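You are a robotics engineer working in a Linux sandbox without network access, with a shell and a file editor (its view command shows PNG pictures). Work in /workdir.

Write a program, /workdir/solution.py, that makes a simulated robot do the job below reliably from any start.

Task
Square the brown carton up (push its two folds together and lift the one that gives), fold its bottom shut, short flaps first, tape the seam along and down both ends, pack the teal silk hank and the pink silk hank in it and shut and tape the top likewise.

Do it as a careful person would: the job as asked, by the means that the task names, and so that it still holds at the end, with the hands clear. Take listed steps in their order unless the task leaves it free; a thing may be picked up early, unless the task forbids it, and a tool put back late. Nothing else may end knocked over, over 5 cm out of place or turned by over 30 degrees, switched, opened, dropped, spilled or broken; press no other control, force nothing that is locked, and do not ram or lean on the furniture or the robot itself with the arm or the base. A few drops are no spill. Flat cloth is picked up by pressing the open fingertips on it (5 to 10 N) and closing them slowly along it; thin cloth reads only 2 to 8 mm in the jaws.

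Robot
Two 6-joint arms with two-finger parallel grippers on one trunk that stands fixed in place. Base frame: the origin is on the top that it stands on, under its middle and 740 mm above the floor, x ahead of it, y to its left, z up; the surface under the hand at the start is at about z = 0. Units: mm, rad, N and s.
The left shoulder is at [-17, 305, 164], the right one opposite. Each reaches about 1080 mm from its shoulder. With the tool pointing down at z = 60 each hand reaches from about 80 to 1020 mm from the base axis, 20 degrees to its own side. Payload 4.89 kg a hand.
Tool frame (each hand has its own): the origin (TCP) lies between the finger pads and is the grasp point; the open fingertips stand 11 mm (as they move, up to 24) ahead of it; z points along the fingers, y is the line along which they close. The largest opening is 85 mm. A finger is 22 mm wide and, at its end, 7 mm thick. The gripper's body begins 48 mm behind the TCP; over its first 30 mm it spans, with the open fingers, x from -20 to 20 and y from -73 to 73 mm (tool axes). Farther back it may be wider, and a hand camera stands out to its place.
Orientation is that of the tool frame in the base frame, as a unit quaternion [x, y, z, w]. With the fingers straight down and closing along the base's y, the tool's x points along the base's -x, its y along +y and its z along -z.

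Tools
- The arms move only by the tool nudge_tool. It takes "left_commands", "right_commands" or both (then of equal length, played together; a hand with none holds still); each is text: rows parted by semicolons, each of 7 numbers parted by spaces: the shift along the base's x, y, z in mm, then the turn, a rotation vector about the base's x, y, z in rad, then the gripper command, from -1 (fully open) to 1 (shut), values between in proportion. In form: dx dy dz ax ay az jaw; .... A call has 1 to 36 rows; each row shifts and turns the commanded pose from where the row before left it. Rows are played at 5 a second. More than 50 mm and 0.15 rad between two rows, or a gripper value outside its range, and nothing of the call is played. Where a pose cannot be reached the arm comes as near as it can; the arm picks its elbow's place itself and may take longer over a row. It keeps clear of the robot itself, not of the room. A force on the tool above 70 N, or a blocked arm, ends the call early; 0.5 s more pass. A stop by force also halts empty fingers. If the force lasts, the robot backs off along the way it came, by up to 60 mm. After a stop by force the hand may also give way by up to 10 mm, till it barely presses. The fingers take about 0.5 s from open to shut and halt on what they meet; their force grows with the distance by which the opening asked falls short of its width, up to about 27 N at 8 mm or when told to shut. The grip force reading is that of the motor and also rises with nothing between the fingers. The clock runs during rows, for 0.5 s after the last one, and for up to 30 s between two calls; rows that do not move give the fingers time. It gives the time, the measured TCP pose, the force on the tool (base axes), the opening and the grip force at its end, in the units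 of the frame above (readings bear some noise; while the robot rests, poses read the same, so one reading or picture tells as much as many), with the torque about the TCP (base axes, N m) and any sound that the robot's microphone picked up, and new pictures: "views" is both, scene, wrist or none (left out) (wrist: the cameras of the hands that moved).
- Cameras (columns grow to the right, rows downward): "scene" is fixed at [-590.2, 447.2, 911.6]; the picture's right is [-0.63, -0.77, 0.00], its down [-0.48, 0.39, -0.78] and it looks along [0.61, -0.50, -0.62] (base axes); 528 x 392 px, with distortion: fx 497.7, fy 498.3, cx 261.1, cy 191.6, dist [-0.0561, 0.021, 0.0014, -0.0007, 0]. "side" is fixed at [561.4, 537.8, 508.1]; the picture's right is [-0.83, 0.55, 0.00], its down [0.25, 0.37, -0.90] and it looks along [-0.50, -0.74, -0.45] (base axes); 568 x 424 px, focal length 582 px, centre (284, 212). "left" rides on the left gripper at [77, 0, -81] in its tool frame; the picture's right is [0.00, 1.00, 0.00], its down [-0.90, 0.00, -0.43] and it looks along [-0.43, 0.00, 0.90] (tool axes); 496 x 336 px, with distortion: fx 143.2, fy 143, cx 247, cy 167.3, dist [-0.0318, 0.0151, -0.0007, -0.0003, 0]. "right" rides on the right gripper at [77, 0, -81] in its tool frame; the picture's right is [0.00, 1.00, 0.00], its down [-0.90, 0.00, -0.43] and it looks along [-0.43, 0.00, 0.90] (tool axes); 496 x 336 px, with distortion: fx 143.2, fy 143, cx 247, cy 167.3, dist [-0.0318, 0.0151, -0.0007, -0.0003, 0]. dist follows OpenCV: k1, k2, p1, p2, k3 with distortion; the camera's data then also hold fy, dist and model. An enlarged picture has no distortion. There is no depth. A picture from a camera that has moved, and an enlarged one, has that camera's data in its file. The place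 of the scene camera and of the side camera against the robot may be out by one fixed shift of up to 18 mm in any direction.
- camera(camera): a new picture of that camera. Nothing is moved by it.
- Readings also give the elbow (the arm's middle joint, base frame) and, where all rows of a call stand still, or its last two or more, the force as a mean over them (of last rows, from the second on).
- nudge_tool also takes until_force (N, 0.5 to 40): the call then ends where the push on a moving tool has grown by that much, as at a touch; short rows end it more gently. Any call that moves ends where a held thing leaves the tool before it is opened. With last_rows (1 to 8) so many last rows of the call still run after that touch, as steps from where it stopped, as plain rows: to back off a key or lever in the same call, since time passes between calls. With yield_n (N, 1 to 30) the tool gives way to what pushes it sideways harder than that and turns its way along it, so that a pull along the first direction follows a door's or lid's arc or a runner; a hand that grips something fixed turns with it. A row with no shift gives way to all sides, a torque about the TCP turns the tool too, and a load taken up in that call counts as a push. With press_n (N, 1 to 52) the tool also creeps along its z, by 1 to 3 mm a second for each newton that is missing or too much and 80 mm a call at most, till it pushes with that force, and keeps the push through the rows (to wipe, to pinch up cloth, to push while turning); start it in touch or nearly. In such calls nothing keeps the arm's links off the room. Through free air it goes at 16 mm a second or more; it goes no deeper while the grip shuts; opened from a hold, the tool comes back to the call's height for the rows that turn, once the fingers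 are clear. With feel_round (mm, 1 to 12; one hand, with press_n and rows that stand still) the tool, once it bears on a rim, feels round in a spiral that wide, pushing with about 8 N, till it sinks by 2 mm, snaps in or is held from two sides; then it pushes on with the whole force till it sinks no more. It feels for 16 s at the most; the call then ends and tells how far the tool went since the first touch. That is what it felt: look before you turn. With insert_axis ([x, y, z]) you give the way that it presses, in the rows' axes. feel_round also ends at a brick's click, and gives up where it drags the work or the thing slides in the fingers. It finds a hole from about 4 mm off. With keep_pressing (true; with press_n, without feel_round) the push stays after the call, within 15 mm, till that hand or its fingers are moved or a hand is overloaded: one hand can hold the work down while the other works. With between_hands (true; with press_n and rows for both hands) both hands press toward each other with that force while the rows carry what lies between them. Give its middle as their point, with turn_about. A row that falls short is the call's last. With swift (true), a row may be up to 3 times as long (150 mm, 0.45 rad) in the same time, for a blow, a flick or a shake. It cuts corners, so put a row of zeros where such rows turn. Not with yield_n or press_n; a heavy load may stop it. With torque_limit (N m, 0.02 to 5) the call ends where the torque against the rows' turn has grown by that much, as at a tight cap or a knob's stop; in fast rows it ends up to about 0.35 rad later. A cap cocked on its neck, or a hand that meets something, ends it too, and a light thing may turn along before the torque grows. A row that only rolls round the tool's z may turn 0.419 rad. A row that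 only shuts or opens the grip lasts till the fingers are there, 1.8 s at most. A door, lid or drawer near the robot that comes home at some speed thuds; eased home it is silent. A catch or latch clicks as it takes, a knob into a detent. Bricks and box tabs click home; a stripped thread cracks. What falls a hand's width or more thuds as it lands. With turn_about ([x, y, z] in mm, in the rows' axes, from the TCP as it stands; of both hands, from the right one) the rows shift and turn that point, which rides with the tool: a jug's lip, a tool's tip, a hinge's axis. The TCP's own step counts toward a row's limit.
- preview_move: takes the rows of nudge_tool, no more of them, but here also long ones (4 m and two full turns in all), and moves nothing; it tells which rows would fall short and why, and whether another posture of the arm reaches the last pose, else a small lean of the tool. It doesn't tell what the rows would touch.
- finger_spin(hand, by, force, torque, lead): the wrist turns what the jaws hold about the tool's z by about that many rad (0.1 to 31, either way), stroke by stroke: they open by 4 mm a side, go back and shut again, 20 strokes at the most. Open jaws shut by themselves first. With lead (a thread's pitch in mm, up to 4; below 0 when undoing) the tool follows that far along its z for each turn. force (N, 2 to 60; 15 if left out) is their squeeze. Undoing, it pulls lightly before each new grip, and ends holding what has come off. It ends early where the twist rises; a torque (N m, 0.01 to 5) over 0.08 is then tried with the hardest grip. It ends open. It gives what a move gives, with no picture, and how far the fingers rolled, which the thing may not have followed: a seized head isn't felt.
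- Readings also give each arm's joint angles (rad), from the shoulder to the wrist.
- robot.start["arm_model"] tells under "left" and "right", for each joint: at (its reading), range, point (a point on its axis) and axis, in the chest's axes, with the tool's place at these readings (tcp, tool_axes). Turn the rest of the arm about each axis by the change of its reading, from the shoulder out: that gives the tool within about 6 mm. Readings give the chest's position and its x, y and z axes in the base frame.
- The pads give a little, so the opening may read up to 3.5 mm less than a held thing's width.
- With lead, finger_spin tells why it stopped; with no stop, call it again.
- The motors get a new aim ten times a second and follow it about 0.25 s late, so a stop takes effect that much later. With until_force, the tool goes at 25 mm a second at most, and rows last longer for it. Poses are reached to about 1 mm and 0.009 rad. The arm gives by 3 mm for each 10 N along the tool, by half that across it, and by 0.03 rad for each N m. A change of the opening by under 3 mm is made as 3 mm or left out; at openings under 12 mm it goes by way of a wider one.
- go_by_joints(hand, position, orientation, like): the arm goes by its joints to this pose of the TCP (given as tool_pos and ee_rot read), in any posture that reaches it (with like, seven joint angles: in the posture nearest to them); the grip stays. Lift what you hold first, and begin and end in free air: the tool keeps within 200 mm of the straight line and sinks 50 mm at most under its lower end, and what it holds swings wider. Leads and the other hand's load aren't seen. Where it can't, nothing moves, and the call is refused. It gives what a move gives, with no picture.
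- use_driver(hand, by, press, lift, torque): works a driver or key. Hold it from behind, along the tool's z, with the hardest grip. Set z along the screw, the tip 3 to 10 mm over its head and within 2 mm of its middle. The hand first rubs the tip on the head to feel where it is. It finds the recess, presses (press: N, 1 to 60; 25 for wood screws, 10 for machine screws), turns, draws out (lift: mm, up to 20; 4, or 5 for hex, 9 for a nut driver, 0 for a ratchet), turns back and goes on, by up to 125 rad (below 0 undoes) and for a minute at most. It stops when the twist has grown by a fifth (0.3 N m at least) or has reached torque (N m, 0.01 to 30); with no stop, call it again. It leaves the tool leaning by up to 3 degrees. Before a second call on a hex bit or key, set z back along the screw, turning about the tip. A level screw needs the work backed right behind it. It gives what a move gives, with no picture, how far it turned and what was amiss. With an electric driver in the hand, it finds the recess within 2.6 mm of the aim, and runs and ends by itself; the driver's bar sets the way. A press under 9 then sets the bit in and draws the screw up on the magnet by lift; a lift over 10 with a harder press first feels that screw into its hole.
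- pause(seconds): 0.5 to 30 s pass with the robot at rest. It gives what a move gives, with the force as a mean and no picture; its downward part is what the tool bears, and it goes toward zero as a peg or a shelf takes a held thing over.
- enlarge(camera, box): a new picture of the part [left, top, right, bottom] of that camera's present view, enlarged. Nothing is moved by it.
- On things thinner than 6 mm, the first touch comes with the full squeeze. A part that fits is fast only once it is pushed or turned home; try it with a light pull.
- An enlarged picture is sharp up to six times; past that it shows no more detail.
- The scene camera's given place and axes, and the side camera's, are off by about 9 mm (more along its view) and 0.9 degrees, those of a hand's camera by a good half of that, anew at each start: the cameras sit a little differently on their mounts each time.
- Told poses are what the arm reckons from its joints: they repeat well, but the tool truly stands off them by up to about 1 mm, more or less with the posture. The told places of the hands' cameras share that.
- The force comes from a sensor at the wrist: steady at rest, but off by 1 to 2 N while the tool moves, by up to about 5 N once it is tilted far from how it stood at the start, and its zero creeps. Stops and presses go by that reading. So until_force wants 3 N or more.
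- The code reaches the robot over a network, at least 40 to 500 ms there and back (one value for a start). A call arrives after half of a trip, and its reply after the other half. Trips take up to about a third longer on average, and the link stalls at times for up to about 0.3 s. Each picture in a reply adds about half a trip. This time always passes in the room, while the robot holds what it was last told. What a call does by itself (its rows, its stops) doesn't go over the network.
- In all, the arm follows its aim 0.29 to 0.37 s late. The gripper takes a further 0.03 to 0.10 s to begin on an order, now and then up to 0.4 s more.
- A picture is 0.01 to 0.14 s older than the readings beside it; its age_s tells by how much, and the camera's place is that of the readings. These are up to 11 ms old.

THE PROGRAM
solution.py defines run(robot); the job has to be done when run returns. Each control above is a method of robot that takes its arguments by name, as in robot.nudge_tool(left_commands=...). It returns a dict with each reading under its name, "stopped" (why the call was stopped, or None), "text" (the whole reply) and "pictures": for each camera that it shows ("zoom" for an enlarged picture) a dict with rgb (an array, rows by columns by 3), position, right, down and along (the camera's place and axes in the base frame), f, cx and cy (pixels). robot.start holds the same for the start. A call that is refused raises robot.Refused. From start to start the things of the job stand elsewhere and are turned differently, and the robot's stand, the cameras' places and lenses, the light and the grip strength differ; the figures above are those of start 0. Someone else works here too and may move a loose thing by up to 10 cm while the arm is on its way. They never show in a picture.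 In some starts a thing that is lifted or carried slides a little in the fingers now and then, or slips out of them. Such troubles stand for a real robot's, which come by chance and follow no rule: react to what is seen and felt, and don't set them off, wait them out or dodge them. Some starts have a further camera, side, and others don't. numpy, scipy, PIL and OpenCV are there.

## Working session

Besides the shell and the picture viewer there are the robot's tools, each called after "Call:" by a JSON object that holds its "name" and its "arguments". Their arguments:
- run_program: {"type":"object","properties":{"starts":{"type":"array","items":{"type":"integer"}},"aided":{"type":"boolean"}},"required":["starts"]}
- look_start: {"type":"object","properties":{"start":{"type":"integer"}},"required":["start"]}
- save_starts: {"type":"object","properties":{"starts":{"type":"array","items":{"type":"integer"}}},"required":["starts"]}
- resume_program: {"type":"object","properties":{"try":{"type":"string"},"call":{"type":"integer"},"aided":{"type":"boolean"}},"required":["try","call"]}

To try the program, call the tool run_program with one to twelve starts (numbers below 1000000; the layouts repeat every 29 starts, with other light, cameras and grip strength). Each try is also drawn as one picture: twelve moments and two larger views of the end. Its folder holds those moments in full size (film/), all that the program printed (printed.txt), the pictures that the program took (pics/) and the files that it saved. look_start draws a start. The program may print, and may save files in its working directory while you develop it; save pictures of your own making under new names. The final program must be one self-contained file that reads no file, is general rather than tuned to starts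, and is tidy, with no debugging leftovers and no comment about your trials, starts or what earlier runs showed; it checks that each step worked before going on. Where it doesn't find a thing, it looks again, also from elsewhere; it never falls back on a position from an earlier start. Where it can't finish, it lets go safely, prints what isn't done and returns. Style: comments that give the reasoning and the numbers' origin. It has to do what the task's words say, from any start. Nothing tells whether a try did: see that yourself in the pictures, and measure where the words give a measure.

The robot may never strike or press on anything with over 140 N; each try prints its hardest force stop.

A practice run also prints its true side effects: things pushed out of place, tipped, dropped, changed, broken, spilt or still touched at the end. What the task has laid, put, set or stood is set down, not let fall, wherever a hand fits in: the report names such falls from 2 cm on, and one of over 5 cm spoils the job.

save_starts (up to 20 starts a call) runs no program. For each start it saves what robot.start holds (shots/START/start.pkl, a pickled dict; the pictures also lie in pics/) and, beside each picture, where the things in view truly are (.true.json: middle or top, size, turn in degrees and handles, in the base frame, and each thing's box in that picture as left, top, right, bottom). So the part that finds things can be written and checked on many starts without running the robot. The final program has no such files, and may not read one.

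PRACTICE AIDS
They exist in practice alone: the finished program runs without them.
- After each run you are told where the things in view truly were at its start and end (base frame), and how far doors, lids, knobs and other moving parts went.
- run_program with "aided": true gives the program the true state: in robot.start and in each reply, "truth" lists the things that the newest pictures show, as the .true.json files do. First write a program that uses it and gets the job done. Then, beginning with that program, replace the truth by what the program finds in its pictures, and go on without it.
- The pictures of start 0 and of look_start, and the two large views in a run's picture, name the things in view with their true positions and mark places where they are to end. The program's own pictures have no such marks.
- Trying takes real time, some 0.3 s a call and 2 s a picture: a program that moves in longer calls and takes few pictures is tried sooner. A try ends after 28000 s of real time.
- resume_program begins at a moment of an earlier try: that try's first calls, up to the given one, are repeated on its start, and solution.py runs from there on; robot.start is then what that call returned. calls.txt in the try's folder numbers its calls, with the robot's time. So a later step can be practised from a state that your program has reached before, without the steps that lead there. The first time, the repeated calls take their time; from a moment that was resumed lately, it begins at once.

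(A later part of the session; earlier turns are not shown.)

```bash
cd /workdir/src && cat p5_job.py | head -700
```

```text
# ----------------------------------------------------------------------------------------------
# The job
# ----------------------------------------------------------------------------------------------

# Where the work is done. These follow from the arms' reach: only in the middle of the table can
# the hands face each other, and the leaflet has to make way for that.
LEAFLET_PARK = Place(vec(620, 325, 0), -90)
SQUARING = Place(vec(430, -122, 0), -72)  # turned so that neither wrist stretches out as the carton is stood up
BENCH = Place(vec(460, 5, 0), 0)  # leaves the gun 30 mm to the wall behind the table
GUN_READY = Place(vec(520, -450, 0), -70)  # its handle points to where the right hand can take it from above
LEANS = (0, 12, -12, 24, -24, 35, -35)  # tried in this order, where an upright hand has no room


def pairs(poses):
    """A list of (left, right) as the two hands' waypoints."""
    return [list(way) for way in zip(*poses)]


def leaflet_grip(place, w, skew=0, back=0):
    """The fingers astride the sheet's right edge, low enough not to tip it as it slides."""
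    e, t = place.axes
    up = sin(31.5) * t + cos(31.5) * Z
    R = turn(Z, skew) @ frame(-e * sin(58) - up * cos(58), up)
    return Pose(place.c - 97 * t + 3 * Z + 130 * up + 200 * e - back * R[:, 2], R, w)


def clamp(middle, across, half, roll=0, lean=30):
    """Both hands' fingertips on opposite walls; across points from the left hand to the right.
    The fingers are spread, so that the carton follows a roll; 4 mm a side make 10 N."""
    poses = []
    for inward in (across, -across):
        R = turn(-across, roll) @ leaning(inward, lean, -inward)
        poses.append(Pose(middle - half * inward - R @ vec(-11, 0, 16), R, 70))
    return poses


def on_flap(hinge, inward, angle, lean, face=1, radius=55, w=30):
    """Fingertips on the outer (face 1) or inner (-1) side of a flap that is folded in by angle."""
    flap = sin(angle) * inward + cos(angle) * Z
    normal = face * (sin(angle) * Z - cos(angle) * inward)
    R = leaning(inward, lean, -inward)
    tip = R[:, 2] * tip_length(w)
    depth = tip @ normal - 11 * abs(R[:, 0] @ normal)
    return Pose(hinge + flap * (radius - tip @ flap) + normal * (BOARD / 2 - depth), R, w)


def gun_grip(place, grip, w):
    """The hand on a gun that lies on its side with the roll's hub up."""
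    axes = turn(Z, place.yaw)
    return Pose(place.c + 29 * Z + axes @ (grip[:3] - ROLL), axes @ leaning(X, grip[3], X), w)


def handle_grip(middle, axes, w, quarter, back, skew, lean, side):
    """The hand on the handle of a gun that lies anyhow, so many quarter turns round from the usual grip."""
    return Pose(middle + axes @ (level(GUN_GRIP) - ROLL - back * X),
                axes @ turn(X, 90 * quarter + skew) @ leaning(X, lean, side * X), w)


# For each of those quarters, the pitch and roll nearest to hub up at which the hand stays off the table.
# Rolled by less than 70 degrees the gun settles on its plate; at 90 it stands on its rim, to be taken again.
LAYINGS = {0: [(0, 0)], 1: [(0, -30)], -1: [(0, 30)], 2: [(15, -60), (25, -60), (0, -90)]}


def laying(grip, high, yaw, pitch, roll):
    """The hand as the gun in this grip touches the table, drawn back from there, and high over it."""
    axes = gun_axes(yaw, pitch, roll)
    lowest = (np.vstack([*GUN_PARTS, PLATE, NOSE]) @ axes[2]).min()
    pose = handle_grip(-lowest * Z, axes, 55, *grip[:2], 0, *grip[3:])  # the pads have squared a skew grip up
    pose = pose.by(level(GUN_READY.c + vec(-57, 40, 0) - pose.p))
    return pose, pose.by(-70 * pose.R[:, 2] + 10 * Z), pose.at_height(high)


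def gun_swings_free(pose, grip, solids):
    """Whether the gun, held in this grip, is clear of the wall, the post, the arm and the solids."""
    hold, q = handle_grip(0 * X, np.eye(3), 0, *grip), inverse("right", pose)
    roll, nose = (pose.p + pose.R @ hold.R.T @ (spot - hold.p) for spot in (0 * X, -ROLL))
    rods = np.array([np.r_[roll, roll, 62], np.r_[roll, nose, 30]])
    return q is not None and min(wall_gap(rods), solid_gap(rods, solids),
                                 rod_gap(rods, np.vstack([FIXTURES, arm_rods("right", q, 0)[:5]]))) > 10


def partner(hank):
    return next(name for name in HANKS if name != hank)


def hank_grip(place, z, side, pitch, roll, w):
    """The fingers astride a hank's middle, only 11 mm past it, so that they fit beside another."""
    e = side * place.axes[0]
    R = turn(e, roll) @ leaning(e, pitch, e)
    return Pose(place.c + z * Z - 10 * R[:, 2], R, w)


class Job(Workplace):
    """Each step looks at its thing first. It returns True if nothing is left to do; otherwise it
    does what comes next and is called again, so that nothing counts as done before it was seen."""

    def __init__(self, robot):
        super().__init__(robot)
        self.pairs_folded = 0  # how many pairs of flaps were folded without a mishap, at the carton's upper end
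        self.strips = 0  # and how many strips were laid there
        self.strip_laid = False  # whether tape was laid that has not been looked at yet
        self.tipped = False  # whether the carton was seen standing on its end
        self.gun_slid = None  # whether the last try at a fallen gun was to slide it; None before the first

    def survey(self):
        views = self.sweep()
        self.mounts = camera_mounts(views)
        self.gains = {hand: colour_gains([view for view in views if view.hand == hand]) for hand in HANDS}
        for view in views:
            view.gains = self.gains[view.hand]
        models = {name: HANKS[name][0] for name in HANKS} | {"leaflet": LEAFLET, "gun": GUN, "carton": FLAT}
        for name, model in models.items():
            # Of a model's two alike headings, the one that faces the robot is taken.
            self.things[name] = Thing(Place(BENCH.c, -90), model, model.own)
            self.things[name] = self.find(name, views, [model]) or self.look(name, model)
        teal, pink = map(self.at, HANKS)
        self.board = [block((-110, 110), (-95, 95), (0, 30)) @ turn(Z, teal.yaw).T + (teal.c + pink.c) / 2]
        return True

    # ---- Making room, and putting things back

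    def slide_leaflet(self, goal):
        arms, place = self.arms, self.look("leaflet", LEAFLET).place
        if place.near(goal, 18, 5):
            return True
        # Near the wall the hand comes in askew, and the pads turn the leaflet as they shut.
        skew = self.roomiest("right", (0, -4, -8, -12, -16, 4, 8),
                             lambda skew: [leaflet_grip(place, 60, skew, back) for back in (0, 60)], enough=12)
        grip = leaflet_grip(place, 60, skew)
        watching = self.vantage("left", (place.c + 2 * grip.p) / 3, vec(270, 200, 450), FIXTURES)
        self.approach("leaflet", watching, leaflet_grip(place, 60, skew, 60), HIGH, ["left"])
        arms.move(right=grip, step=10)
        self.confirm("leaflet", ["left"], 20)  # the sheet is too thin to be felt in the jaws
        arms.move(right=grip.open(0), rest=3)
        lane = Place(vec(570, min(place.c[1], goal.c[1]) + 60, 0), -90)  # from here on it runs along the wall
        way = [goal] if place.near(goal, 150, 45) else [lane, goal]
        self.expect("leaflet", goal)
        arms.move(right=[leaflet_grip(spot, 0) for spot in way], step=25)
        arms.move(right=leaflet_grip(goal, 60), rest=2)
        arms.move(right=leaflet_grip(goal, 60, back=70))
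        return False

    def drag_gun(self, goal, slack):
        """Slides the gun along the table: its handle may point where no arm can follow, and what slides cannot fall."""
        place = self.look("gun", GUN).place
        if place.near(goal, slack, slack / 2):
            return True
        # It is turned on the half of the way that is farther from the arm's foot.
        fetching = norm(goal.c - FOOT) > norm(place.c - FOOT)
        way = self.on_roll([place, Place((place.c + goal.c) / 2, place.yaw if fetching else goal.yaw), goal], 70)
        self.approach("gun", REST["left"], way[0].by(60 * Z), 200, ["right"])
        self.slide("gun", "right", way, goal)
        return False

    def on_roll(self, places, w, clutter=(), astride=False):
        """The right hand at these places, with its fingertips on the gun's roll or astride its rim."""
        top = self.clutter("gun")[0][:, 2].max() - 30 * astride
        sides = range(0, 360, 180 if astride else 15)

        def fingers(spot, rise, side, lean):
            side = heading(spot.yaw + side)[0]
            R = leaning(side, lean, side)
            return Pose(spot.c - R @ vec(0, 0, tip_length(w)), R, w).at_height(top + rise + tip_drop(R, w))

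        stations = [(places[0], 150)] + [(spot, 0) for spot in along(places)]
        style = self.roomiest("right", [(side, lean) for lean in LEANS for side in sides],
                              lambda style: [fingers(*station, *style) for station in stations], clutter)
        return [fingers(spot, 0, *style) for spot in places]

    def shelf(self):
        """The spot for the finished carton with most room to the leaflet's place, the board and
        the right arm's shoulder, which sweeps 215 mm round its foot."""
        leaflet, half = self.home["leaflet"], vec(HALF_LENGTH, HALF_WIDTH, 0)

        def gap(spot):
            t = leaflet.axes[1]
            return min((leaflet.c - spot) @ t - 98 - half @ abs(t), self.board[0][:, 1].min() - spot[1] - HALF_WIDTH,
                       norm(level(spot - half - FOOT)) - 215 + 30)

        return max((vec(x, y, 0) for x in range(200, 270, 10) for y in range(-190, -90, 10)), key=gap)

    def slide_carton_aside(self):
        place, goal = self.look("carton", TOP.shut).place, self.shelf()
        if norm(place.c - goal) < 15:
            return True
        R = frame(-Z, -place.axes[0])
        way = [Pose(c + (TOP.top + tip_drop(R, 64)) * Z, R, 64) for c in (place.c, vec(place.c[0], goal[1], 0), goal)]
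        self.approach("carton", way[0].by(60 * Z), REST["right"], 200, ["left"])
        self.slide("carton", "left", way, Place(goal, place.yaw))
        return False

    # ---- Squaring the carton up

    def open_carton(self):
        place, shape, _ = self.look("carton", FLAT, TUBE, BOTTOM.open)
        if shape is FLAT and not place.near(SQUARING, 90, 181):
            self.pull_carton_out(place)
        elif shape is FLAT and not place.near(SQUARING, 12, 3.5):
            self.align_carton(place)
        elif shape is FLAT:
            self.square(place)
        elif shape is TUBE:
            self.stand_up(place)
        else:
            return self.centre_carton()
        return False

    @staticmethod
    def on_flat_carton(place, z_left, z_right):
        """Fingertips near both ends of the flat carton, the left ones leaning clear of the post."""
        e, t = place.axes
        return (Pose(place.c - 60 * e + 45 * t + z_left * Z, turn(t, -2) @ leaning(-t, 20, -t), 70),
                Pose(place.c + 190 * e + z_right * Z, frame(-Z, -t), 40))

    def pull_carton_out(self, place):
        """One hand slides the flat carton to where the second can get at it."""
        goal = Place(SQUARING.c + vec(20, -38, 0), SQUARING.yaw)  # the far end trails, so aim beyond
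        lane = Place(vec(380, (place.c[1] - 175) / 2, 0), place.yaw)  # first straight out, past the board
        way = [self.on_flat_carton(spot, 31, 31)[0] for spot in (place, lane, goal)]
        self.approach("carton", way[0].by(60 * Z), REST["right"], HIGH, ["left"])
        self.slide("carton", "left", way, goal)

    def align_carton(self, place):
        self.approach("carton", *self.on_flat_carton(place, 60, 60), 150)
        heights = [self.press_down(hand, pose, 4) for hand, pose in zip(HANDS, self.on_flat_carton(place, 31, 35))]
        self.expect("carton", SQUARING)
        way = along([place, SQUARING], 12)
        self.arms.move(*pairs(self.on_flat_carton(spot, *heights) for spot in way), step=12, rest=1)
        self.arms.move(*self.on_flat_carton(SQUARING, 150, 150))

    def square(self, place):
        """The left fingertips stop one fold while the right ones push the other, which gives upward."""
        arms, e = self.arms, place.axes[0]
        fold, hinge = place.c - 106 * e + BOARD * Z, place.c + 106 * e + BOARD * Z

        def backstop(angle, squeeze):
            R = leaning(e, np.clip(angle - 50, 0, 44), -e)  # leans back as the wall rises toward it
            tip, z = R @ vec(-11, 0, 21), tip_drop(R, 40) + 0.5
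            inset = ((z + tip[2] - BOARD) * cos(angle) - BOARD) / sin(angle) if angle > 60 else -BOARD
            return Pose(fold + e * (inset + squeeze) - tip, R, 40).at_height(z)

        def lifter(angle, squeeze, rise=0):
            R = leaning(e, np.interp(angle, [2, 90, 120], [0, 25, 55]), e)
            edge = hinge + 142 * (cos(angle) * e + sin(angle) * Z) + BOARD * (e + Z)
            return Pose(edge - squeeze * unit(edge - fold) - R @ vec(-11, 0, 10) + rise * Z, R, 40)

        ready = [backstop(2, -11), lifter(2, -19).at_height(23.1)]
        self.approach("carton", *[pose.by(40 * Z) for pose in ready], 150, slack=8)
        arms.move(*[[pose.by(10 * Z), pose] for pose in ready], step=10)
        # 8 mm a side make about 20 N, enough for the pads to carry the fold up by friction.
        arms.move(backstop(2, 8), lifter(2, 8), step=3)
        arms.move(right=[lifter(angle, 8) for angle in (3, 4, 5, 6, 8, 10)], step=3)
        squeezes = [(angle, np.interp(angle, [10, 20, 30], [8, 0, -1])) for angle in range(15, 106, 5)]
        arms.move(*pairs((backstop(*s), lifter(*s)) for s in squeezes), step=14)
        # The creases spring back, so the right hand bends them on to about 140 degrees.
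        arms.move(right=lifter(110, 0, -1))
        arms.move([arms.told["left"].by(-30 * e), arms.told["left"].by(-110 * e + 40 * Z)])
        arms.move(right=[lifter(angle, 0, -1) for angle in range(115, 131, 5)], step=14)
        arms.move(right=[lifter(angle, 0, -1) for angle in range(131, 145)], until_force=5)
        arms.move(right=[lifter(angle, -2, 2) for angle in range(130, 65, -5)], step=14)
        arms.move(right=arms.told["right"].by(20 * (e + Z)))
        self.expect("carton", Place(place.c + 12 * e, place.yaw), TUBE)

    def stand_up(self, place):
        """Rolls the opened carton by a quarter turn, onto the edges of its top flaps."""
        arms, e = self.arms, place.axes[0]
        self.approach("carton", *clamp(place.c + 135 * Z, e, HALF_LENGTH + 45), 230)
        arms.move(*clamp(place.c + 75 * Z, e, HALF_LENGTH + 25, -45))
        arms.move(*clamp(place.c + 75 * Z, e, HALF_LENGTH - 4, -45), step=5, rest=2)
        arms.queue(*clamp(place.c + 130 * Z, e, HALF_LENGTH - 4, -45), step=20)
        c, e = SQUARING.c, SQUARING.axes[0]
        arms.queue(*pairs(clamp(c + 165 * Z, e, HALF_LENGTH - 4, roll) for roll in range(-45, 46, 5)), step=20)
        self.expect("carton", SQUARING, BOTTOM.open)
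        arms.move(*clamp(c + 130 * Z, e, HALF_LENGTH - 4, 45), step=20)
< truncated lines 277-424 >
...e(end)
            self.strips += 1
        return False

    def tape(self, end):
        arms, top = self.arms, end.top
        c, (e, t) = self.at("carton").c, self.at("carton").axes
        grip = GUN_GRIP

        def across_seam(rise, w=64):
            R = leaning(e, 30, -e)
            return Pose(c - 20 * e + (top + rise) * Z - R @ vec(11, 0, tip_length(64)), R, w)

        def beside_seam(rise, w=80):
            R = leaning(-t, 25, t)
            return Pose(c + 64 * t + (top + rise) * Z - R @ vec(11, 0, tip_length(80)), R, w)

        def roller(s, z, tilt):
            """The roller's middle s along the seam from the carton's middle and z over it, and the gun
            tilted back from upright. Its radius is 12.5, so it meets the end walls at 126.5."""
            nose, back = e * sin(tilt) - Z * cos(tilt), Z * sin(tilt) + e * cos(tilt)
            axes = np.column_stack([nose, back, np.cross(nose, back)])
            return Pose(c - s * e + (top + z) * Z + axes @ grip[:3], axes @ leaning(X, grip[3], X), 0)

        def rolling(*spots):
            return [roller(*spot) for spot in spots]

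        def onto_wall(s, z, tilt, push):
            """Puts the roller against an end wall, and returns the s at which it pushes as hard as it should."""
            give = 1.65 * cos(tilt) ** 2 + 0.45 * sin(tilt) ** 2  # mm a newton, across and along the nose
            outward, free = np.sign(s), arms.force("right")
            for _ in range(3):
                arms.move(right=roller(s, z, tilt), step=11, rest=1)
                felt = outward * (free - arms.force("right")) @ e
                print('   wall', s, round(felt, 1))
                s -= outward * give * np.clip(push - felt, -4, 5)
                if felt > 2.5:
                    break
            return s

        # The left hand holds both long flaps down with 15 N, which also keeps the carton from sliding.
        lying = gun_grip(self.at("gun"), grip, 50)
        self.approach("gun", across_seam(70), lying.by(70 * Z), top + 120, ["right"], 8)
        arms.move([across_seam(50), across_seam(-10)], step=8, rest=1)
        self.reach_for("gun", "right", lying)
        with self.carrying("right", "gun", 12, lying):
            arms.queue(right=[lying.by(45 * Z).open(0), roller(-150, 130 - top, 5).by(-120 * t)], **FAST)
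            arms.move(right=roller(-138, -57, 5), **FAST)
            grip = grip_on_gun(self.view("right"))
            # The tape takes under 4 N, and 8 N across the nose pry the gun loose. The heights over the
            # flaps press with 7 to 10 N. The roller hops round the corners.
            arms.queue(right=roller(onto_wall(-117, -57, 5, 5.5), -4, 5), step=7)
            arms.queue(right=rolling((-124, 4, 5), (-120, 18, 5), (-104, 18, 5), (-102, 9, 5)), rest=1)
            arms.queue(right=roller(-30, 9, 5), step=19)
            # Now the roller keeps the flaps down, and the left hand gets out of its way.
            arms.queue([across_seam(0, 85), across_seam(45, 85)], **FAST)
            arms.queue([across_seam(60, 85).by(100 * t), beside_seam(30).by(30 * t)], between=arms.by_joints, **FAST)
            arms.move([beside_seam(8), beside_seam(-2), beside_seam(-10)], step=40)
            self.expect("carton", model=end.shut)
            self.strip_laid = True
            grip = grip_on_gun(self.view("right"))
            arms.queue(right=rolling((10, 8.5, 20), (50, 6.5, 40), (95, 4.5, 54), (112, 4.5, 54)), step=20, swing=0.145)
            arms.move(right=rolling((134, 5, 54), (134, -11, 54)), step=12)
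            s = onto_wall(121, -11, 54, 7)
            arms.queue(right=rolling((s, -11, 54), (s, -57, 54)), step=7)
            # Righting the gun brings its blade onto the tape.
            arms.queue(right=roller(s + 1.5, -57, 36), swing=0.07, rest=1)
            lying = gun_grip(GUN_READY, grip, 0)
            arms.queue(right=rolling((136, -57, 36), (136, 30, 25)), **FAST)
            arms.queue(right=[roller(60, 40, 20).by(-100 * t), lying.by(60 * Z)], **FAST)
            arms.queue(right=lying.by(18 * Z))
            arms.move(right=lying, step=6, rest=1)
        self.expect("gun", GUN_READY)
        arms.move(right=lying.open(45), rest=2)
        arms.move(beside_seam(100, 85).by(30 * t), lying.open(45).by(120 * Z))

    def is_taped(self, end):
        """Whether orange tape covers the seam from end to end and 40 mm down both end walls."""
        place = self.look("carton", *end[1:]).place
        c, (e, t) = place.c + end.top * Z, place.axes
        # Each camera looks back at an end wall and, under its palm, about 60 mm past the seam's middle.
        # The far one keeps its housing 20 mm off the room's wall.
        outs = (-160, min(160, TABLE_MAX[0] - 125 - c[0]))
        self.over(*[Pose(c + out * e + 70 * Z, frame(-Z, out * e), 85) for out in outs], end.top + 100)
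        share = []
        for hand, outward in zip(HANDS, (-e, e)):
            edge = c + HALF_LENGTH * outward
            view = self.view(hand, edge - 20 * outward, 130)
            share += [taped_share(view, edge - 6 * outward, c, t), taped_share(view, edge - 10 * Z, edge - 40 * Z, t)]
        print('   taped', share)
        return min(share) > 0.9

    # ---- Packing

    def pack(self):
        """Lays the hanks side by side across the carton's middle, where the short flaps will clear them."""
        box = self.look("carton", TOP.open).place
        if not self.centre_carton():
            return False
        for name in sorted(HANKS, key=lambda name: name not in self.fallen):
            hank = self.search(name, *HANKS[name]) if name in self.fallen else self.look(name, HANKS[name][0])
            if hank.own[0] > 48:  # it lies on something, and may hide the other hank
                return self.lay_hank(name)
        for name in sorted(HANKS, key=lambda name: min(norm(self.at(name).c - box.c), HALF_LENGTH)):
            # The short flaps' edges swing down past the hanks, 62 mm from the carton's middle.
            sticks_out = abs((self.clutter(name)[0] - box.c) @ box.axes[0]).max() > 62
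            if name in self.fallen or sticks_out or not self.at(name).near(self.slot(name), 12, 8):
                return self.lay_hank(name)
        return True

    def slot(self, name):
        """Where a hank belongs: in the carton's far half, unless the other one is there."""
        box, yaw = self.at("carton"), self.at(name).yaw
        beyond, aside = box.axes @ (self.at(partner(name)).c - box.c)
        offset = -29 if 0 < beyond < HALF_LENGTH and abs(aside) < HALF_WIDTH else 29
        return Place(box.c + offset * box.axes[0], yaw + wrap(box.yaw + 90 - yaw, 180))

    def lay_hank(self, name):
        arms, box, goal = self.arms, self.at("carton"), self.slot(name)
        place, _, (z, _, _) = self.things[name]
        hemmed_in = norm(place.c - self.at(partner(name)).c) < 75 or norm(place.c - box.c) < 100
        w = 60 if hemmed_in else 72
        styles = [(side, pitch, roll) for roll in LEANS for pitch in (10, 18, 3) for side in (1, -1)]
        style = self.roomiest("left", styles,
                              lambda style: [hank_grip(place, z + rise, *style, w) for rise in (0, 50, 100, 210)],
                              hollow(self.things["carton"]) + self.clutter("leaflet"))
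        side = self.roomiest("left", (1, -1),
                             lambda side: [hank_grip(goal, height, side, style[1], 0, 48) for height in (27, 240)])
        self.approach(name, hank_grip(place, z + 80, *style, w), REST["right"], 250, ["left"], 6)
        lying = hank_grip(place, z, *style, w)
        self.reach_for(name, "left", lying, 15)
        with self.carrying("left", name, 20, lying):
            arms.queue(hank_grip(place, 215, *style, 0), **FAST)  # 25 mm over the flaps
            arms.queue(hank_grip(goal, 215, side, style[1], 0, 0), rest=1, between=arms.by_joints, **FAST)
            arms.move(hank_grip(goal, 110, side, style[1], 0, 0))
            arms.move(hank_grip(goal, 28, side, style[1], 0, 0), step=5, until_force=15)
        self.fallen.discard(name)
        self.expect(name, goal, HANKS[name][0])
        arms.move(arms.told["left"].open(55).by(2 * unit(goal.c - box.c)), rest=2)
        arms.move(arms.told["left"].at_height(250), step=20)
        return False

    # ---- When something goes wrong

    @contextmanager
    def carrying(self, hand, name, least_opening, source):
        """Watches that the thing stays in the fingers. On other trouble it is taken back to its source."""
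        arms = self.arms
        arms.least_opening[hand] = least_opening
        try:
            arms.check_loads()
            yield
        except Dropped:
            self.fallen.add(name)
            self.expect(name, Place(level(arms.told[hand].p), self.at(name).yaw))
            raise
        except Trouble:
            self.over(**{hand: source.by(30 * Z).open(0)}, height=420)
            arms.move(**{hand: source.open(0)}, step=5, until_force=8)
            arms.move(**{hand: arms.told[hand].open(source.w)}, rest=2)
            raise
        finally:
            arms.least_opening.pop(hand, None)

    def recover_gun(self, end):
        """Takes turns at lifting a fallen gun and sliding it out. Between carton and wall, sliding comes first."""
        carton = self.look("carton", *end[1:])
        place, _, (height, pitch, roll) = self.search("gun", FALLEN_GUN)
        axes, (beyond, aside, _) = gun_axes(place.yaw, pitch, roll), place.c - carton.place.c
        in_the_open = aside < -HALF_WIDTH - 190  # its handle can swing round
        self.gun_slid = beyond > HALF_LENGTH and not in_the_open if self.gun_slid is None else not self.gun_slid
        self.over(left=ASIDE)
        if self.gun_slid:
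            self.slide_gun_out(place, on_rim=abs(axes[2, 2]) < 0.3)
        else:
            self.pick_gun_up(place.c + height * Z, axes, (250,) if in_the_open else top_of(carton) + vec(170, 90))
        return False

    def pick_gun_up(self, middle, axes, heights):
        """Takes the fallen gun by its handle and lays it down in the open, hub up or nearer to it."""
        arms, (high, grip, way) = self.arms, self.plan_pick_up(middle, axes, heights)
        print('   style', high, grip, way)
        taken, (laid, clear, above) = handle_grip(middle, axes, 50, *grip), laying(grip, high, *way)
        self.over(right=taken.by(-60 * taken.R[:, 2]), height=max(high, HIGH))
        self.reach_for("gun", "right", taken)
        self.gun_slid = None
        with self.carrying("right", "gun", 12, taken):
            arms.queue(right=taken.at_height(high).open(0))
            arms.queue(right=above.open(0), between=arms.by_joints, **FAST)
            arms.move(right=laid.open(0).by(30 * Z), step=20)
            arms.move(right=laid.open(0), step=5, until_force=15)
        self.expect("gun", Place(level(laid.p) + 110 * heading(way[0])[0], way[0]), GUN)
        if abs(way[2]) < 45:
            self.fallen.discard("gun")
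        arms.move(right=arms.told["right"].open(laid.w), rest=2)
        arms.move(right=clear, step=8)

    def slide_gun_out(self, place, on_rim):
        """Slides a fallen gun whose handle is hemmed in past the carton and into the open."""
        lane = vec(place.c[0], min(place.c[1], self.at("carton").c[1] - HALF_WIDTH - 120), 0)
        places = [Place(c, place.yaw) for c in (place.c, lane, GUN_READY.c + vec(-40, 70, 0))]
        way = self.on_roll(places, 75 if on_rim else 30, self.clutter("carton", "leaflet"), on_rim)
        self.over(right=way[0].by(60 * Z))
        if on_rim:  # it would only rock under the fingertips, so they pinch it
            self.reach_for("gun", "right", way[0], 10)
            self.expect("gun", places[-1])
            self.arms.move(right=[pose.open(0).by(5 * Z) for pose in way], step=15)
            self.arms.move(right=way[-1], rest=2)
            self.arms.move(right=way[-1].by(120 * Z))
        else:
            self.slide("gun", "right", way, places[-1])

    def plan_pick_up(self, middle, axes, heights):
        """A height to carry the gun at, a grip and a way to lay it down that all have room."""
        clutter = self.clutter("carton", "leaflet", *HANKS)
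        solids = faces_of(clutter)

        def way_for(high, grip):
            lifted = handle_grip(middle, axes, 0, *grip).at_height(high)

            def poses(way):
                yield from laying(grip, high, *way)
                for k in np.linspace(0.1, 0.9, 9):
                    pose = self.arms.by_joints("right", lifted, laying(grip, high, *way)[2], k)
                    yield gun_swings_free(pose, grip, solids) and pose

            yaws = sorted(range(-180, 180, 20), key=abs)
            ways = [(GUN_READY.yaw + yaw, *tilt) for tilt in LAYINGS[grip[0]] for yaw in yaws]
            with suppress(Trouble):
                return self.roomiest("right", ways, poses, clutter, 20)

        def taking(choice):
            high, pose = choice[0], handle_grip(middle, axes, 50, *choice[1])
            ready = pose.by(-60 * pose.R[:, 2])
            yield pose.R[2, 2] < -0.5 and pose  # a flatter hand needs a wrist that is folded back on the arm
            yield from (ready, ready.at_height(max(high, HIGH)))
            yield way_for(*choice) and pose.at_height(high)

        grips = list(product(LAYINGS, (0, 30, 60), (0, 18, -18), (38, 20, 0, 48, -20, -38), (1, -1)))
        gun = [middle + part @ axes.T for part in (GUN_PARTS[0], PLATE, NOSE)]
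        choice = self.roomiest("right", product(heights, grips), taking, clutter + gun, 20)
        return (*choice, way_for(*choice))

    def back_off(self):
        """Draws both hands back along their fingers and up, clear of whatever they touch."""
        arms = self.arms
        self.just_seen, arms.rows = None, []
        arms.adopt(HANDS)
        for hand in HANDS:
            pose = arms.told[hand]
            with suppress(Trouble):
                arms.move(**{hand: pose.by(30 * unit(Z - pose.R[:, 2]))}, step=10)

    def complete(self, step, *arguments):
        """Repeats a step until it finds its work done; gives up on the tenth trouble."""
        troubles = 0
        for _ in range(30):
            try:
                if step(*arguments):
                    return
            except (Trouble, self.robot.Refused) as trouble:
                self.back_off()
                troubles += 1
                if troubles == 10:
                    raise Trouble(trouble) from None
        raise Trouble("it would not come right")

    def attempt(self, *steps):
        """Does the steps in their order, up to one that fails, and tells whether all are done."""
        for number, (what, *step) in enumerate(steps):
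            try:
                self.complete(*step)
            except Trouble as trouble:
                print(f"Could not {what}: {trouble}. Not done:", ", ".join(entry[0] for entry in steps[number:]))
                return False
        return True
```

```bash
cd /workdir/src && sed -n 275,426p p5_job.py; sed -n 698,730p p5_job.py
```

```text
        self.expect("carton", SQUARING, BOTTOM.open)
        arms.move(*clamp(c + 130 * Z, e, HALF_LENGTH - 4, 45), step=20)
        arms.move(*clamp(c + 120.5 * Z, e, HALF_LENGTH - 4, 45), step=3, rest=1)
        arms.move(*clamp(c + 120.5 * Z, e, HALF_LENGTH + 6, 45), step=3)
        arms.move(*clamp(c + 120.5 * Z, e, HALF_LENGTH + 40, 45))
        arms.travel(*clamp(c + 250 * Z, e, HALF_LENGTH + 50, lean=12))

    def centre_carton(self):
        """Lifts the standing carton onto the bench by the two walls that face the hands, unless it is there."""
        arms, (place, shape, _) = self.arms, self.things["carton"]
        if place.near(BENCH, 12, 4):
            return True
        z = HALF_LENGTH if shape is ON_END else (BOTTOM if shape in BOTTOM else TOP).top - 47
        side, half = (0, HALF_LENGTH) if place.yaw < -40 else (-90, HALF_WIDTH)
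        splayed = shape in (TOP.open, TOP.short_in, TOP.long_upright)
        lean, wide = (40, 75) if splayed else (12, 20)  # to get under the flaps
        nearer = np.clip(place.c[0] - BENCH.c[0], 0, 70) * (z < 100)  # a low hand would touch the leaflet's foot

        def held(k, rise, gap, lean=lean):
            spot = place.toward(BENCH, k)
            middle = spot.c - nearer * spot.axes[0] + (z + rise) * Z
            return clamp(middle, heading(spot.yaw + side)[0], half + gap, lean=lean)

        self.approach("carton", *held(0, 130, wide + 10), z + 170)
        arms.move(*held(0, 0, 20))
        arms.move(*held(0, 0, -4), step=5, rest=2)
        self.expect("carton", BENCH)
        arms.move(*pairs([held(k, 8, -4) for k in np.linspace(0, 1, 13)] + [held(1, 0, -4)]), step=20, rest=2)
        arms.move(*held(1, 0, 8), step=3)
        arms.move(*pairs([held(1, 60, wide - 10), held(1, 160, wide, lean - 8)]))
        return False

    # ---- Flaps

    def fold_flaps(self, end):
        """Folds the short flaps in and then the long ones, which stay half open until they are taped."""
        folded = (end.long_in, end.shut) if self.pairs_folded == 2 else ()  # flaps do not fold by themselves
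        place, shape, own = self.look("carton", end.open, end.short_in, end.long_upright, *folded)
        if not self.centre_carton():
            return False
        if shape in folded and min(own[1:3]) > 30:
            return True
        if shape is end.open or not self.pairs_folded:
            self.fold_short_flaps(place, end)
        else:
            self.fold_long_flaps(place, end, min(own[1:3]))
        return False

    def fold_short_flaps(self, place, end):
        e = place.axes[0]

        def on(angle):
            lean = np.interp(angle, [-15, 30, 120, 165], [8, 20, 20, 1.5])
            return [on_flap(place.c - 112 * inward + (end.top - 6) * Z, inward, angle, lean) for inward in (e, -e)]

        self.approach("carton", *[pose.by(50 * Z) for pose in on(-15)], end.top + 120)
        self.expect("carton", model=end.short_in)
        # Bent to 165 degrees they spring back to level; 8 degrees higher they would jam the long flaps.
        self.arms.move(*pairs(on(angle) for angle in range(-15, 101, 5)))
        if not self.arms.move(*pairs(on(angle) for angle in range(105, 166, 5)), rest=2, until_force=25):
            raise Trouble("something is in the way of a short flap")
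        self.pairs_folded = 1
        self.arms.move(*pairs(on(angle) for angle in range(150, 59, -10)))

    def fold_long_flaps(self, place, end, now):
        arms, t = self.arms, place.axes[1]

        def on(angle, away=0, rise=0):
            return [on_flap(place.c - (77 + away) * inward + (end.top - 2 + rise) * Z, inward, angle, 28)
                    for inward in (-t, t)]

        self.approach("carton", *on(now - 8, 30, 50), end.top + 120)
        arms.move(*pairs([on(now - 8, 30)] + [on(angle) for angle in np.linspace(now - 8, max(now - 8, -5), 6)]))
        if not arms.move(*pairs(on(angle) for angle in np.linspace(max(now, 0), max(now, 0) + 30, 7)), until_force=22):
            self.pairs_folded = 0
            raise Trouble("a short flap is in the way of the long ones")
        self.expect("carton", model=end.long_in)
        self.pairs_folded = 2
        arms.move(*pairs(on(angle) for angle in np.linspace(max(now, 0) + 35, 95, 13)), rest=1)
        arms.move(*pairs(on(angle) for angle in range(85, 24, -10)))

    def spread_long_flaps(self, place):
        """Makes room for the hand, which is wider than the carton: bent out to 70 degrees they stay at 33."""
        t = place.axes[1]

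        def on(angle):
            return [on_flap(place.c - 77 * inward + (TOP.top - 2) * Z, inward, angle, 15, -1, 60) for inward in (-t, t)]

        self.approach("carton", *[pose.by(50 * Z) for pose in on(10)], 230)
        self.expect("carton", model=TOP.open)
        self.arms.move(*on(10), step=15)
        self.arms.move(*pairs(on(angle) for angle in range(5, -71, -5)), rest=1, until_force=15)
        # Straight away, the way that the flaps' edges spring back; on the arc these catch under the fingertips.
        left, right = map(self.arms.told.get, HANDS)
        self.arms.move(left.by(60 * Z - 45 * t), right.by(60 * Z + 45 * t), step=15)

    # ---- Turning the carton over

    def turn_over(self):
        # With its bottom up and its bottom down the carton has the same outline; it is the
        # quarter turn between them that tells which it is.
        place, shape, own = self.look("carton", ON_END, *((UPRIGHT, TOP.open) if self.tipped else (BOTTOM.shut,)))
        self.tipped |= shape is ON_END
        if not self.centre_carton():
            return False
        if shape is BOTTOM.shut:
            self.tip_over(place, BOTTOM.top - BALANCE, HALF_LENGTH, ON_END)
        elif shape is ON_END:
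            self.tip_over(place, HALF_LENGTH, BALANCE, UPRIGHT)
        elif max(own[1:3]) > -22:
            self.spread_long_flaps(place)
        else:
            return True
        return False

    def tip_over(self, place, before, after, shape):
        """A quarter turn about the centre of mass, whose height goes from before to after. Rolling from
        40 to -50 degrees, the wrists begin 30 mm off the leaflet and end 12 mm higher than the hanks."""
        arms = self.arms

        def held(k, rise, gap):
            spot = place.toward(BENCH, k)
            middle = spot.c + (rise + before * cos(90 * k) + after * sin(90 * k)) * Z
            return clamp(middle, -spot.axes[1], HALF_WIDTH + gap, 40 - 90 * k)

        self.approach("carton", *held(0, 40, 40), 280)
        arms.move(*held(0, 0, 12))
        arms.move(*held(0, 0, -4), step=4, rest=2)
        self.expect("carton", BENCH, shape)
        self.pairs_folded = self.strips = 0
        arms.queue(*pairs(held(k, 8, -4) for k in np.linspace(0, 1, 19)), step=20)
        arms.move(*held(1, 0, -4), step=3, rest=1)
        arms.move(*held(1, 0, 6), step=3)
        arms.move(*held(1, 20, 40))

    # ---- Taping

    def seal(self, end):
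        """Shuts and tapes one end. A strip that came out short or was broken off gets a whole one over it."""
        if "gun" in self.fallen:
            return self.recover_gun(end)
        if self.strip_laid:
            taped, self.strip_laid = self.is_taped(end), False
            if taped:
                return True
            if self.strips == 3:  # more tape would not help, and a sheen can hide it
                print("Not confirmed: three strips were laid on one seam, but none is seen whole.")
                return True
        if self.drag_gun(GUN_READY, 30) and self.fold_flaps(end):
            self.tape(end)
            self.strips += 1
        return False
                return False
        return True


def run(robot):
    job = Job(robot)
    packed = job.attempt(("find the things", job.survey),
                         ("move the leaflet aside", job.slide_leaflet, LEAFLET_PARK),
                         ("square the carton up", job.open_carton),
                         ("fold the bottom shut", job.fold_flaps, BOTTOM),
                         ("tape the bottom", job.seal, BOTTOM),
                         ("turn the carton over", job.turn_over),
                         ("pack the hanks", job.pack),
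                         ("fold the top shut", job.fold_flaps, TOP),
                         ("tape the top", job.seal, TOP))
    if "gun" in job.fallen:
        print("Not done: put the gun back.")
    elif "gun" in job.home:
        job.attempt(("put the gun back", job.drag_gun, job.home["gun"], 16))
    if packed:
        job.attempt(("move the carton aside", job.slide_carton_aside),
                    ("put the leaflet back", job.slide_leaflet, job.home["leaflet"]))
    elif "leaflet" in job.home:
        print("Not done: put the leaflet back, as the unfinished carton is in its way.")
    with suppress(Trouble):
        job.over(**REST)
```

```bash
cd /workdir/src && cat dev.py | head -130; ls ../runs | tail -20
```

```text
# ================= DEV ONLY =================
import json as _json, pickle as _pickle, traceback as _tb, sys as _sys
from PIL import Image as _Image
np.set_printoptions(suppress=True, precision=1, linewidth=200)
DRY=False; STATE=None; STOP=99; LOG=[]
def log(*a): LOG.append(' '.join(map(str,a)))
import builtins as _b
def say(*a): log(*a); print(*a)
def print(*a): (log if str(a[0]).strip().startswith(('vivid','wall','taped')) else _b.print)(*a)
def caller():
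    return '/'.join('%s:%d'%(f.name,f.lineno) for f in _tb.extract_stack() if f.name in vars(Job) and f.name!='complete')[-40:]
class Spy:
    def __init__(s,r):
        s._r=r; s.start=dict(r.start); s.Refused=r.Refused; s.n=0; s.T={}; s.read={}; s.calls=0; s.tag=''; s.fresh={}; s.note(r.start)
        s.start['pictures']={h:{'rgb':np.zeros((336,496,3)),'f':143} for h in HANDS}|(s.start.get('pictures') or {})
    def note(s,o):
        if o.get('truth'): s.fresh={t['name']:t for t in o['truth']}; s.T.update(s.fresh)
        if 'left_tool_pos' in o: s.read={k:v for k,v in o.items() if k.startswith(('left_','right_')) or k=='t'}
    def __getattr__(s,name):
        f=getattr(s._r,name)
        def g(**k):
            o=f(**k); s.note(o); s.calls+=1
            if name in('camera','enlarge') and not DRY:
                p=list(o['pictures'].values())[0]; nm='v%03d_%s_%s'%(s.calls,k['camera'][0],s.tag)
                _Image.fromarray(p['rgb']).save(nm+'.png',compress_level=1)
                _json.dump({a:b for a,b in p.items() if a!='rgb'}|{'truth':o.get('truth'),'read':s.read,'hand':k['camera'],'call':s.calls},open(nm+'.json','w'),default=lambda o:o.tolist())
            if name=='nudge_tool':
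                ex=[l[:110] for l in o['text'].split('\n') if not l.startswith(('t:','left_','right_','chest','stopped','hardest','stops so','left joints','right joints'))]
                stop=(o['stopped'] or '')[11:75].replace('the held thing left the tool; the command','LEFT')
                log('#%d %.1f'%(s.calls,o['t']),caller(),*['%s%s w%.0f'%(h[0],np.array(o[h+'_wrist_force']),o[h+'_gripper_width']) for h in HANDS if h+'_commands' in k],stop,*ex)
                ex=[l for l in ex if re.sub('heard: |rip|snap|, ','',l)]
                if ex or stop and 'as was asked' not in o['stopped'] and 'LEFT' not in stop: print('    >>#%d'%s.calls,caller(),stop,ex)
            return o
        return g
def flaps(T=None):
    return ' '.join('%s=%d'%(''.join(w[0] for w in n[13:].split()).replace('f','F',n.startswith('brown carton front')),round(t['now'])) for n,t in sorted((T or SPY.T).items()) if 'now' in t and abs(t['now'])>1.5 and abs(t['now']-90)>1.5 and n[13:] not in('back wall','right wall'))
def snap(name,centre,radius,cam='scene'):
    if DRY: return
    SPY.tag='scene'; c=SPY.camera(camera=cam)['pictures'][cam]; d=np.asarray(centre,float)-c['position']; z=d@c['along']
    u=c['cx']+c['f']*(d@c['right'])/z; v=c['cy']+c['f']*(d@c['down'])/z; r=c['f']*radius/z; H,W=c['rgb'].shape[:2]
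    SPY.tag=name; SPY.enlarge(camera=cam,box=[int(b) for b in(max(0,u-r*1.3),max(0,v-r),min(W,u+r*1.3),min(H,v+r))])
_play=Arms.play
_NAMES='foot sh up el fo w0 w1 w2 cam k f k f'.split()
def leafgap(r):
    if 'leaflet' not in JOB[0].things: return 99
    p=JOB[0].at('leaflet')
    e,t=p.axes; up=sin(31.5)*t+cos(31.5)*Z; P,rad=rod_points(r); q=abs((P-(p.c-94*t+155*up))@np.column_stack([up,e,np.cross(up,e)]))-vec(155,210,4)
    return (np.linalg.norm(np.maximum(q,0),axis=1)-rad).min()
JOB=[None]
def _checked(s,**k):
    rows=s.rows
    worst={}; cur=dict(s.told)
    for i,row in enumerate(rows):
        cur.update(row)
        if i%2 and i<len(rows)-1: continue
        Rd={}
        for h in HANDS:
            q=inverse(h,cur[h])
            if q is None: worst[h+'ik']=(-1,cur[h].p); continue
            r=Rd[h]=arm_rods(h,q,cur[h].w)
            if h not in row: continue
            for key,v in(('wall',(742-r[:,[0,3]].max(1)-r[:,6]).min()-5),('ward',(725-r[:,[1,4]].max(1)-r[:,6]).min()),('self',min(rod_gap(r[5:],r[:3]),rod_gap(r[7:],r[4:5]))),('post',rod_gap(r[2:],FIXTURES)),('leaf',99 if 'slide_leaflet' in str(_tb.extract_stack()) else leafgap(r)),('sing',np.degrees(q[4])),('table',(r[1:9][:,[2,5]].min(1)-r[1:9,6]).min())):
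                if v<10 and v<worst.get(h+key,(99,))[0]: worst[h+key]=(round(v),cur[h].p.round())
        if len(Rd)==2:
            g=rod_gap(Rd['left'][2:],Rd['right'][2:])
            if g<10 and g<worst.get('arms',(99,))[0]:
                worst['arms']=(round(g),min((rod_gap(Rd['left'][a:a+1],Rd['right'][b:b+1]),_NAMES[a],_NAMES[b]) for a in range(2,13) for b in range(2,13))[1:],i)
    if worst: print('    !!',[f.name for f in _tb.extract_stack()[-5:-2]],worst)
    return _play(s,**k)
_run=run
def main(robot): _run(robot)
def run(robot):
    global SPY,DRY
    DRY=type(robot).__name__=='Fake'
    if DRY: Arms.play=_checked
    SPY=Spy(robot)
    try: main(SPY); say('END %d %.0fs'%(SPY.calls,SPY.read['t']),flaps())
    except Exception as e: say('EXC',repr(e)[:200],[(f.name,f.lineno) for f in _tb.extract_tb(e.__traceback__)][3:],[f.line[:130] for f in _tb.extract_tb(e.__traceback__) if f.name not in('move','play','travel','rows','_checked')][-1])
    finally:
        if not DRY: _pickle.dump((SPY.read,SPY.T),open('last.pkl','wb')); _pickle.dump(FINDS,open('finds.pkl','wb'))
        open('log.txt','w').write('\n'.join(LOG)+'\n')
        print((' '*150+'\n')*22)
084_start1032
085_start1024
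086_start1024
087_start1031
088_start1031
089_start2001
089_start2002
089_start2003
089_start2004
089_start2005
089_start2006
089_start2007
089_start2008
089_start2009
089_start2010
089_start2011
089_start2012
090_start2009
090_start2012
091_start2012
```

```bash
cd /workdir/src && ./mk && ./dr 3 2>&1 | grep -v '^ *$' | tail -30; ./mk 090_start2012 362; tail -c 600 ../solution.py
```

```text
0:survey#1
1:slide_leaflet#19
2:open_carton#37
    !! ['wrapped', 'open_carton', 'square'] {'rightself': (7, array([ 438., -147.,  138.]))}
    !! ['wrapped', 'open_carton', 'square'] {'rightself': (7, array([ 435., -136.,  129.]))}
    !! ['wrapped', 'open_carton', 'square'] {'rightself': (7, array([ 433., -133.,  127.]))}
3:fold_flaps#110
4:seal#130
5:turn_over#179
6:pack#213
7:fold_flaps#259
8:seal#283
9:drag_gun#319
10:slide_carton_aside#336
11:slide_leaflet#353
END 371 693s 
dry done
5\x94h\x13\x89C\x18\xa7zs\xf5\xec\xd4a@\xd7$\x9c{\xf4\x07\x83\xc0\x00\x00\x00\x00\x00\x00\x00\x00\x94t\x94bhHh\x13C\x08\x08Qg`\xbc\xd6\x05\xc0\x94\x86\x94R\x94\x86\x94h@h\x06h\tK\x00\x85\x94h\x0b\x87\x94R\x94(K\x01K\x03\x85\x94h\x13\x89C\x18|r\x05\x82\x9a\xc5g@I,\x7f\x16Rw\\@\x00\x00\x00\x00\x00\x00\x00\x00\x94t\x94bhHh\x13C\x08\x14\xe1\x0e\x8b\xca\xe3;\xc0\x94\x86\x94R\x94\x86\x94hTh\x06h\tK\x00\x85\x94h\x0b\x87\x94R\x94(K\x01K\x03\x85\x94h\x13\x89C\x18;mT3\x96\xb2l@K\xd4\xaa]7\xa2g@\x00\x00\x00\x00\x00\x00\x00\x00\x94t\x94bhHh\x13C\x08\xe0\x98\xc08\x84\xd1;\xc0\x94\x86\x94R\x94\x86\x94uu.')
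```

Call:
{"name": "resume_program", "arguments": {"try": "089_start2012", "call": 586, "aided": true}}

```text
start 2012: the program ran to its end; ended at 1282 s after 1 calls; force stops 0; side effects: none; picture: runs/092_start2012/film.png
truly, at the start (base frame, mm): brown carton middle [182.0, -116.0, 2.0], turned -78.0 degrees; teal silk hank middle [189.0, 113.0, 27.0], turned 152.0 degrees; brown carton inside top [143.0, -124.0, 79.0], turned -78.0 degrees; pink silk hank middle [228.0, 190.0, 27.0], turned 152.0 degrees; carton leaflet middle [481.0, -208.0, 133.0], turned -87.0 degrees
truly, at the end (base frame, mm): brown carton middle [202.0, -187.0, 47.0], turned -179.0 degrees; teal silk hank middle [231.0, -110.0, 27.0], turned 91.0 degrees; brown carton inside top [201.0, -111.0, 8.0], turned -179.0 degrees; pink silk hank middle [170.0, -111.0, 28.0], turned -89.0 degrees; brown carton left top flap middle [274.0, -110.0, 89.0], turned to 90.0 degrees (shut 90.0, open 0.0); brown carton left wall middle [313.0, -109.0, 47.0], turned to 89.4 degrees (shut 90.0, open 0.0); brown carton back top flap middle [200.0, -72.0, 93.0], turned to 90.3 degrees (shut 90.0, open 0.0); brown carton back wall middle [199.0, -34.0, 47.0], turned to 90.6 degrees (shut 90.0, open 0.0); brown carton front top flap middle [202.0, -149.0, 93.0], turned to 90.3 degrees (shut 90.0, open 0.0); brown carton left bottom flap middle [274.0, -110.0, 5.0], turned to 89.7 degrees (shut 90.0, open 0.0); order board middle [209.0, 151.0, 3.0], turned 62.0 degrees; brown carton right top flap middle [127.0, -111.0, 89.0], turned to 90.4 degrees (shut 90.0, open 0.0); brown carton back bottom flap middle [200.0, -72.0, 2.0], turned to 90.0 degrees (shut 90.0, open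 0.0); carton leaflet middle [638.0, 323.0, 133.0], turned -86.0 degrees; brown carton front bottom flap middle [202.0, -149.0, 2.0], turned to 90.0 degrees (shut 90.0, open 0.0)
truly, parts that move: brown carton right top flap turns from 90 (shut) to 0 (open) degrees: -0 at the start, -0 to 163.6 on the way, 90.4 at the end; brown carton back top flap turns from 90 (shut) to 0 (open) degrees: 0 at the start, -70.4 to 90.3 on the way, 90.3 at the end; brown carton back wall turns from 90 (shut) to 0 (open) degrees: 178 at the start, 45 to 178 on the way, 90.6 at the end; brown carton back bottom flap turns from 90 (shut) to 0 (open) degrees: 0 at the start, 0 to 90.3 on the way, 90 at the end; brown carton left top flap turns from 90 (shut) to 0 (open) degrees: 0 at the start, 0 to 159.1 on the way, 90 at the end; brown carton front top flap turns from 90 (shut) to 0 (open) degrees: 0 at the start, -67.1 to 90.4 on the way, 90.3 at the end; brown carton left wall turns from 90 (shut) to 0 (open) degrees: 2 at the start, 2 to 135 on the way, 89.4 at the end; brown carton front bottom flap turns from 90 (shut) to 0 (open) degrees: 0 at the start, 0 to 90.3 on the way, 90 at the end
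```

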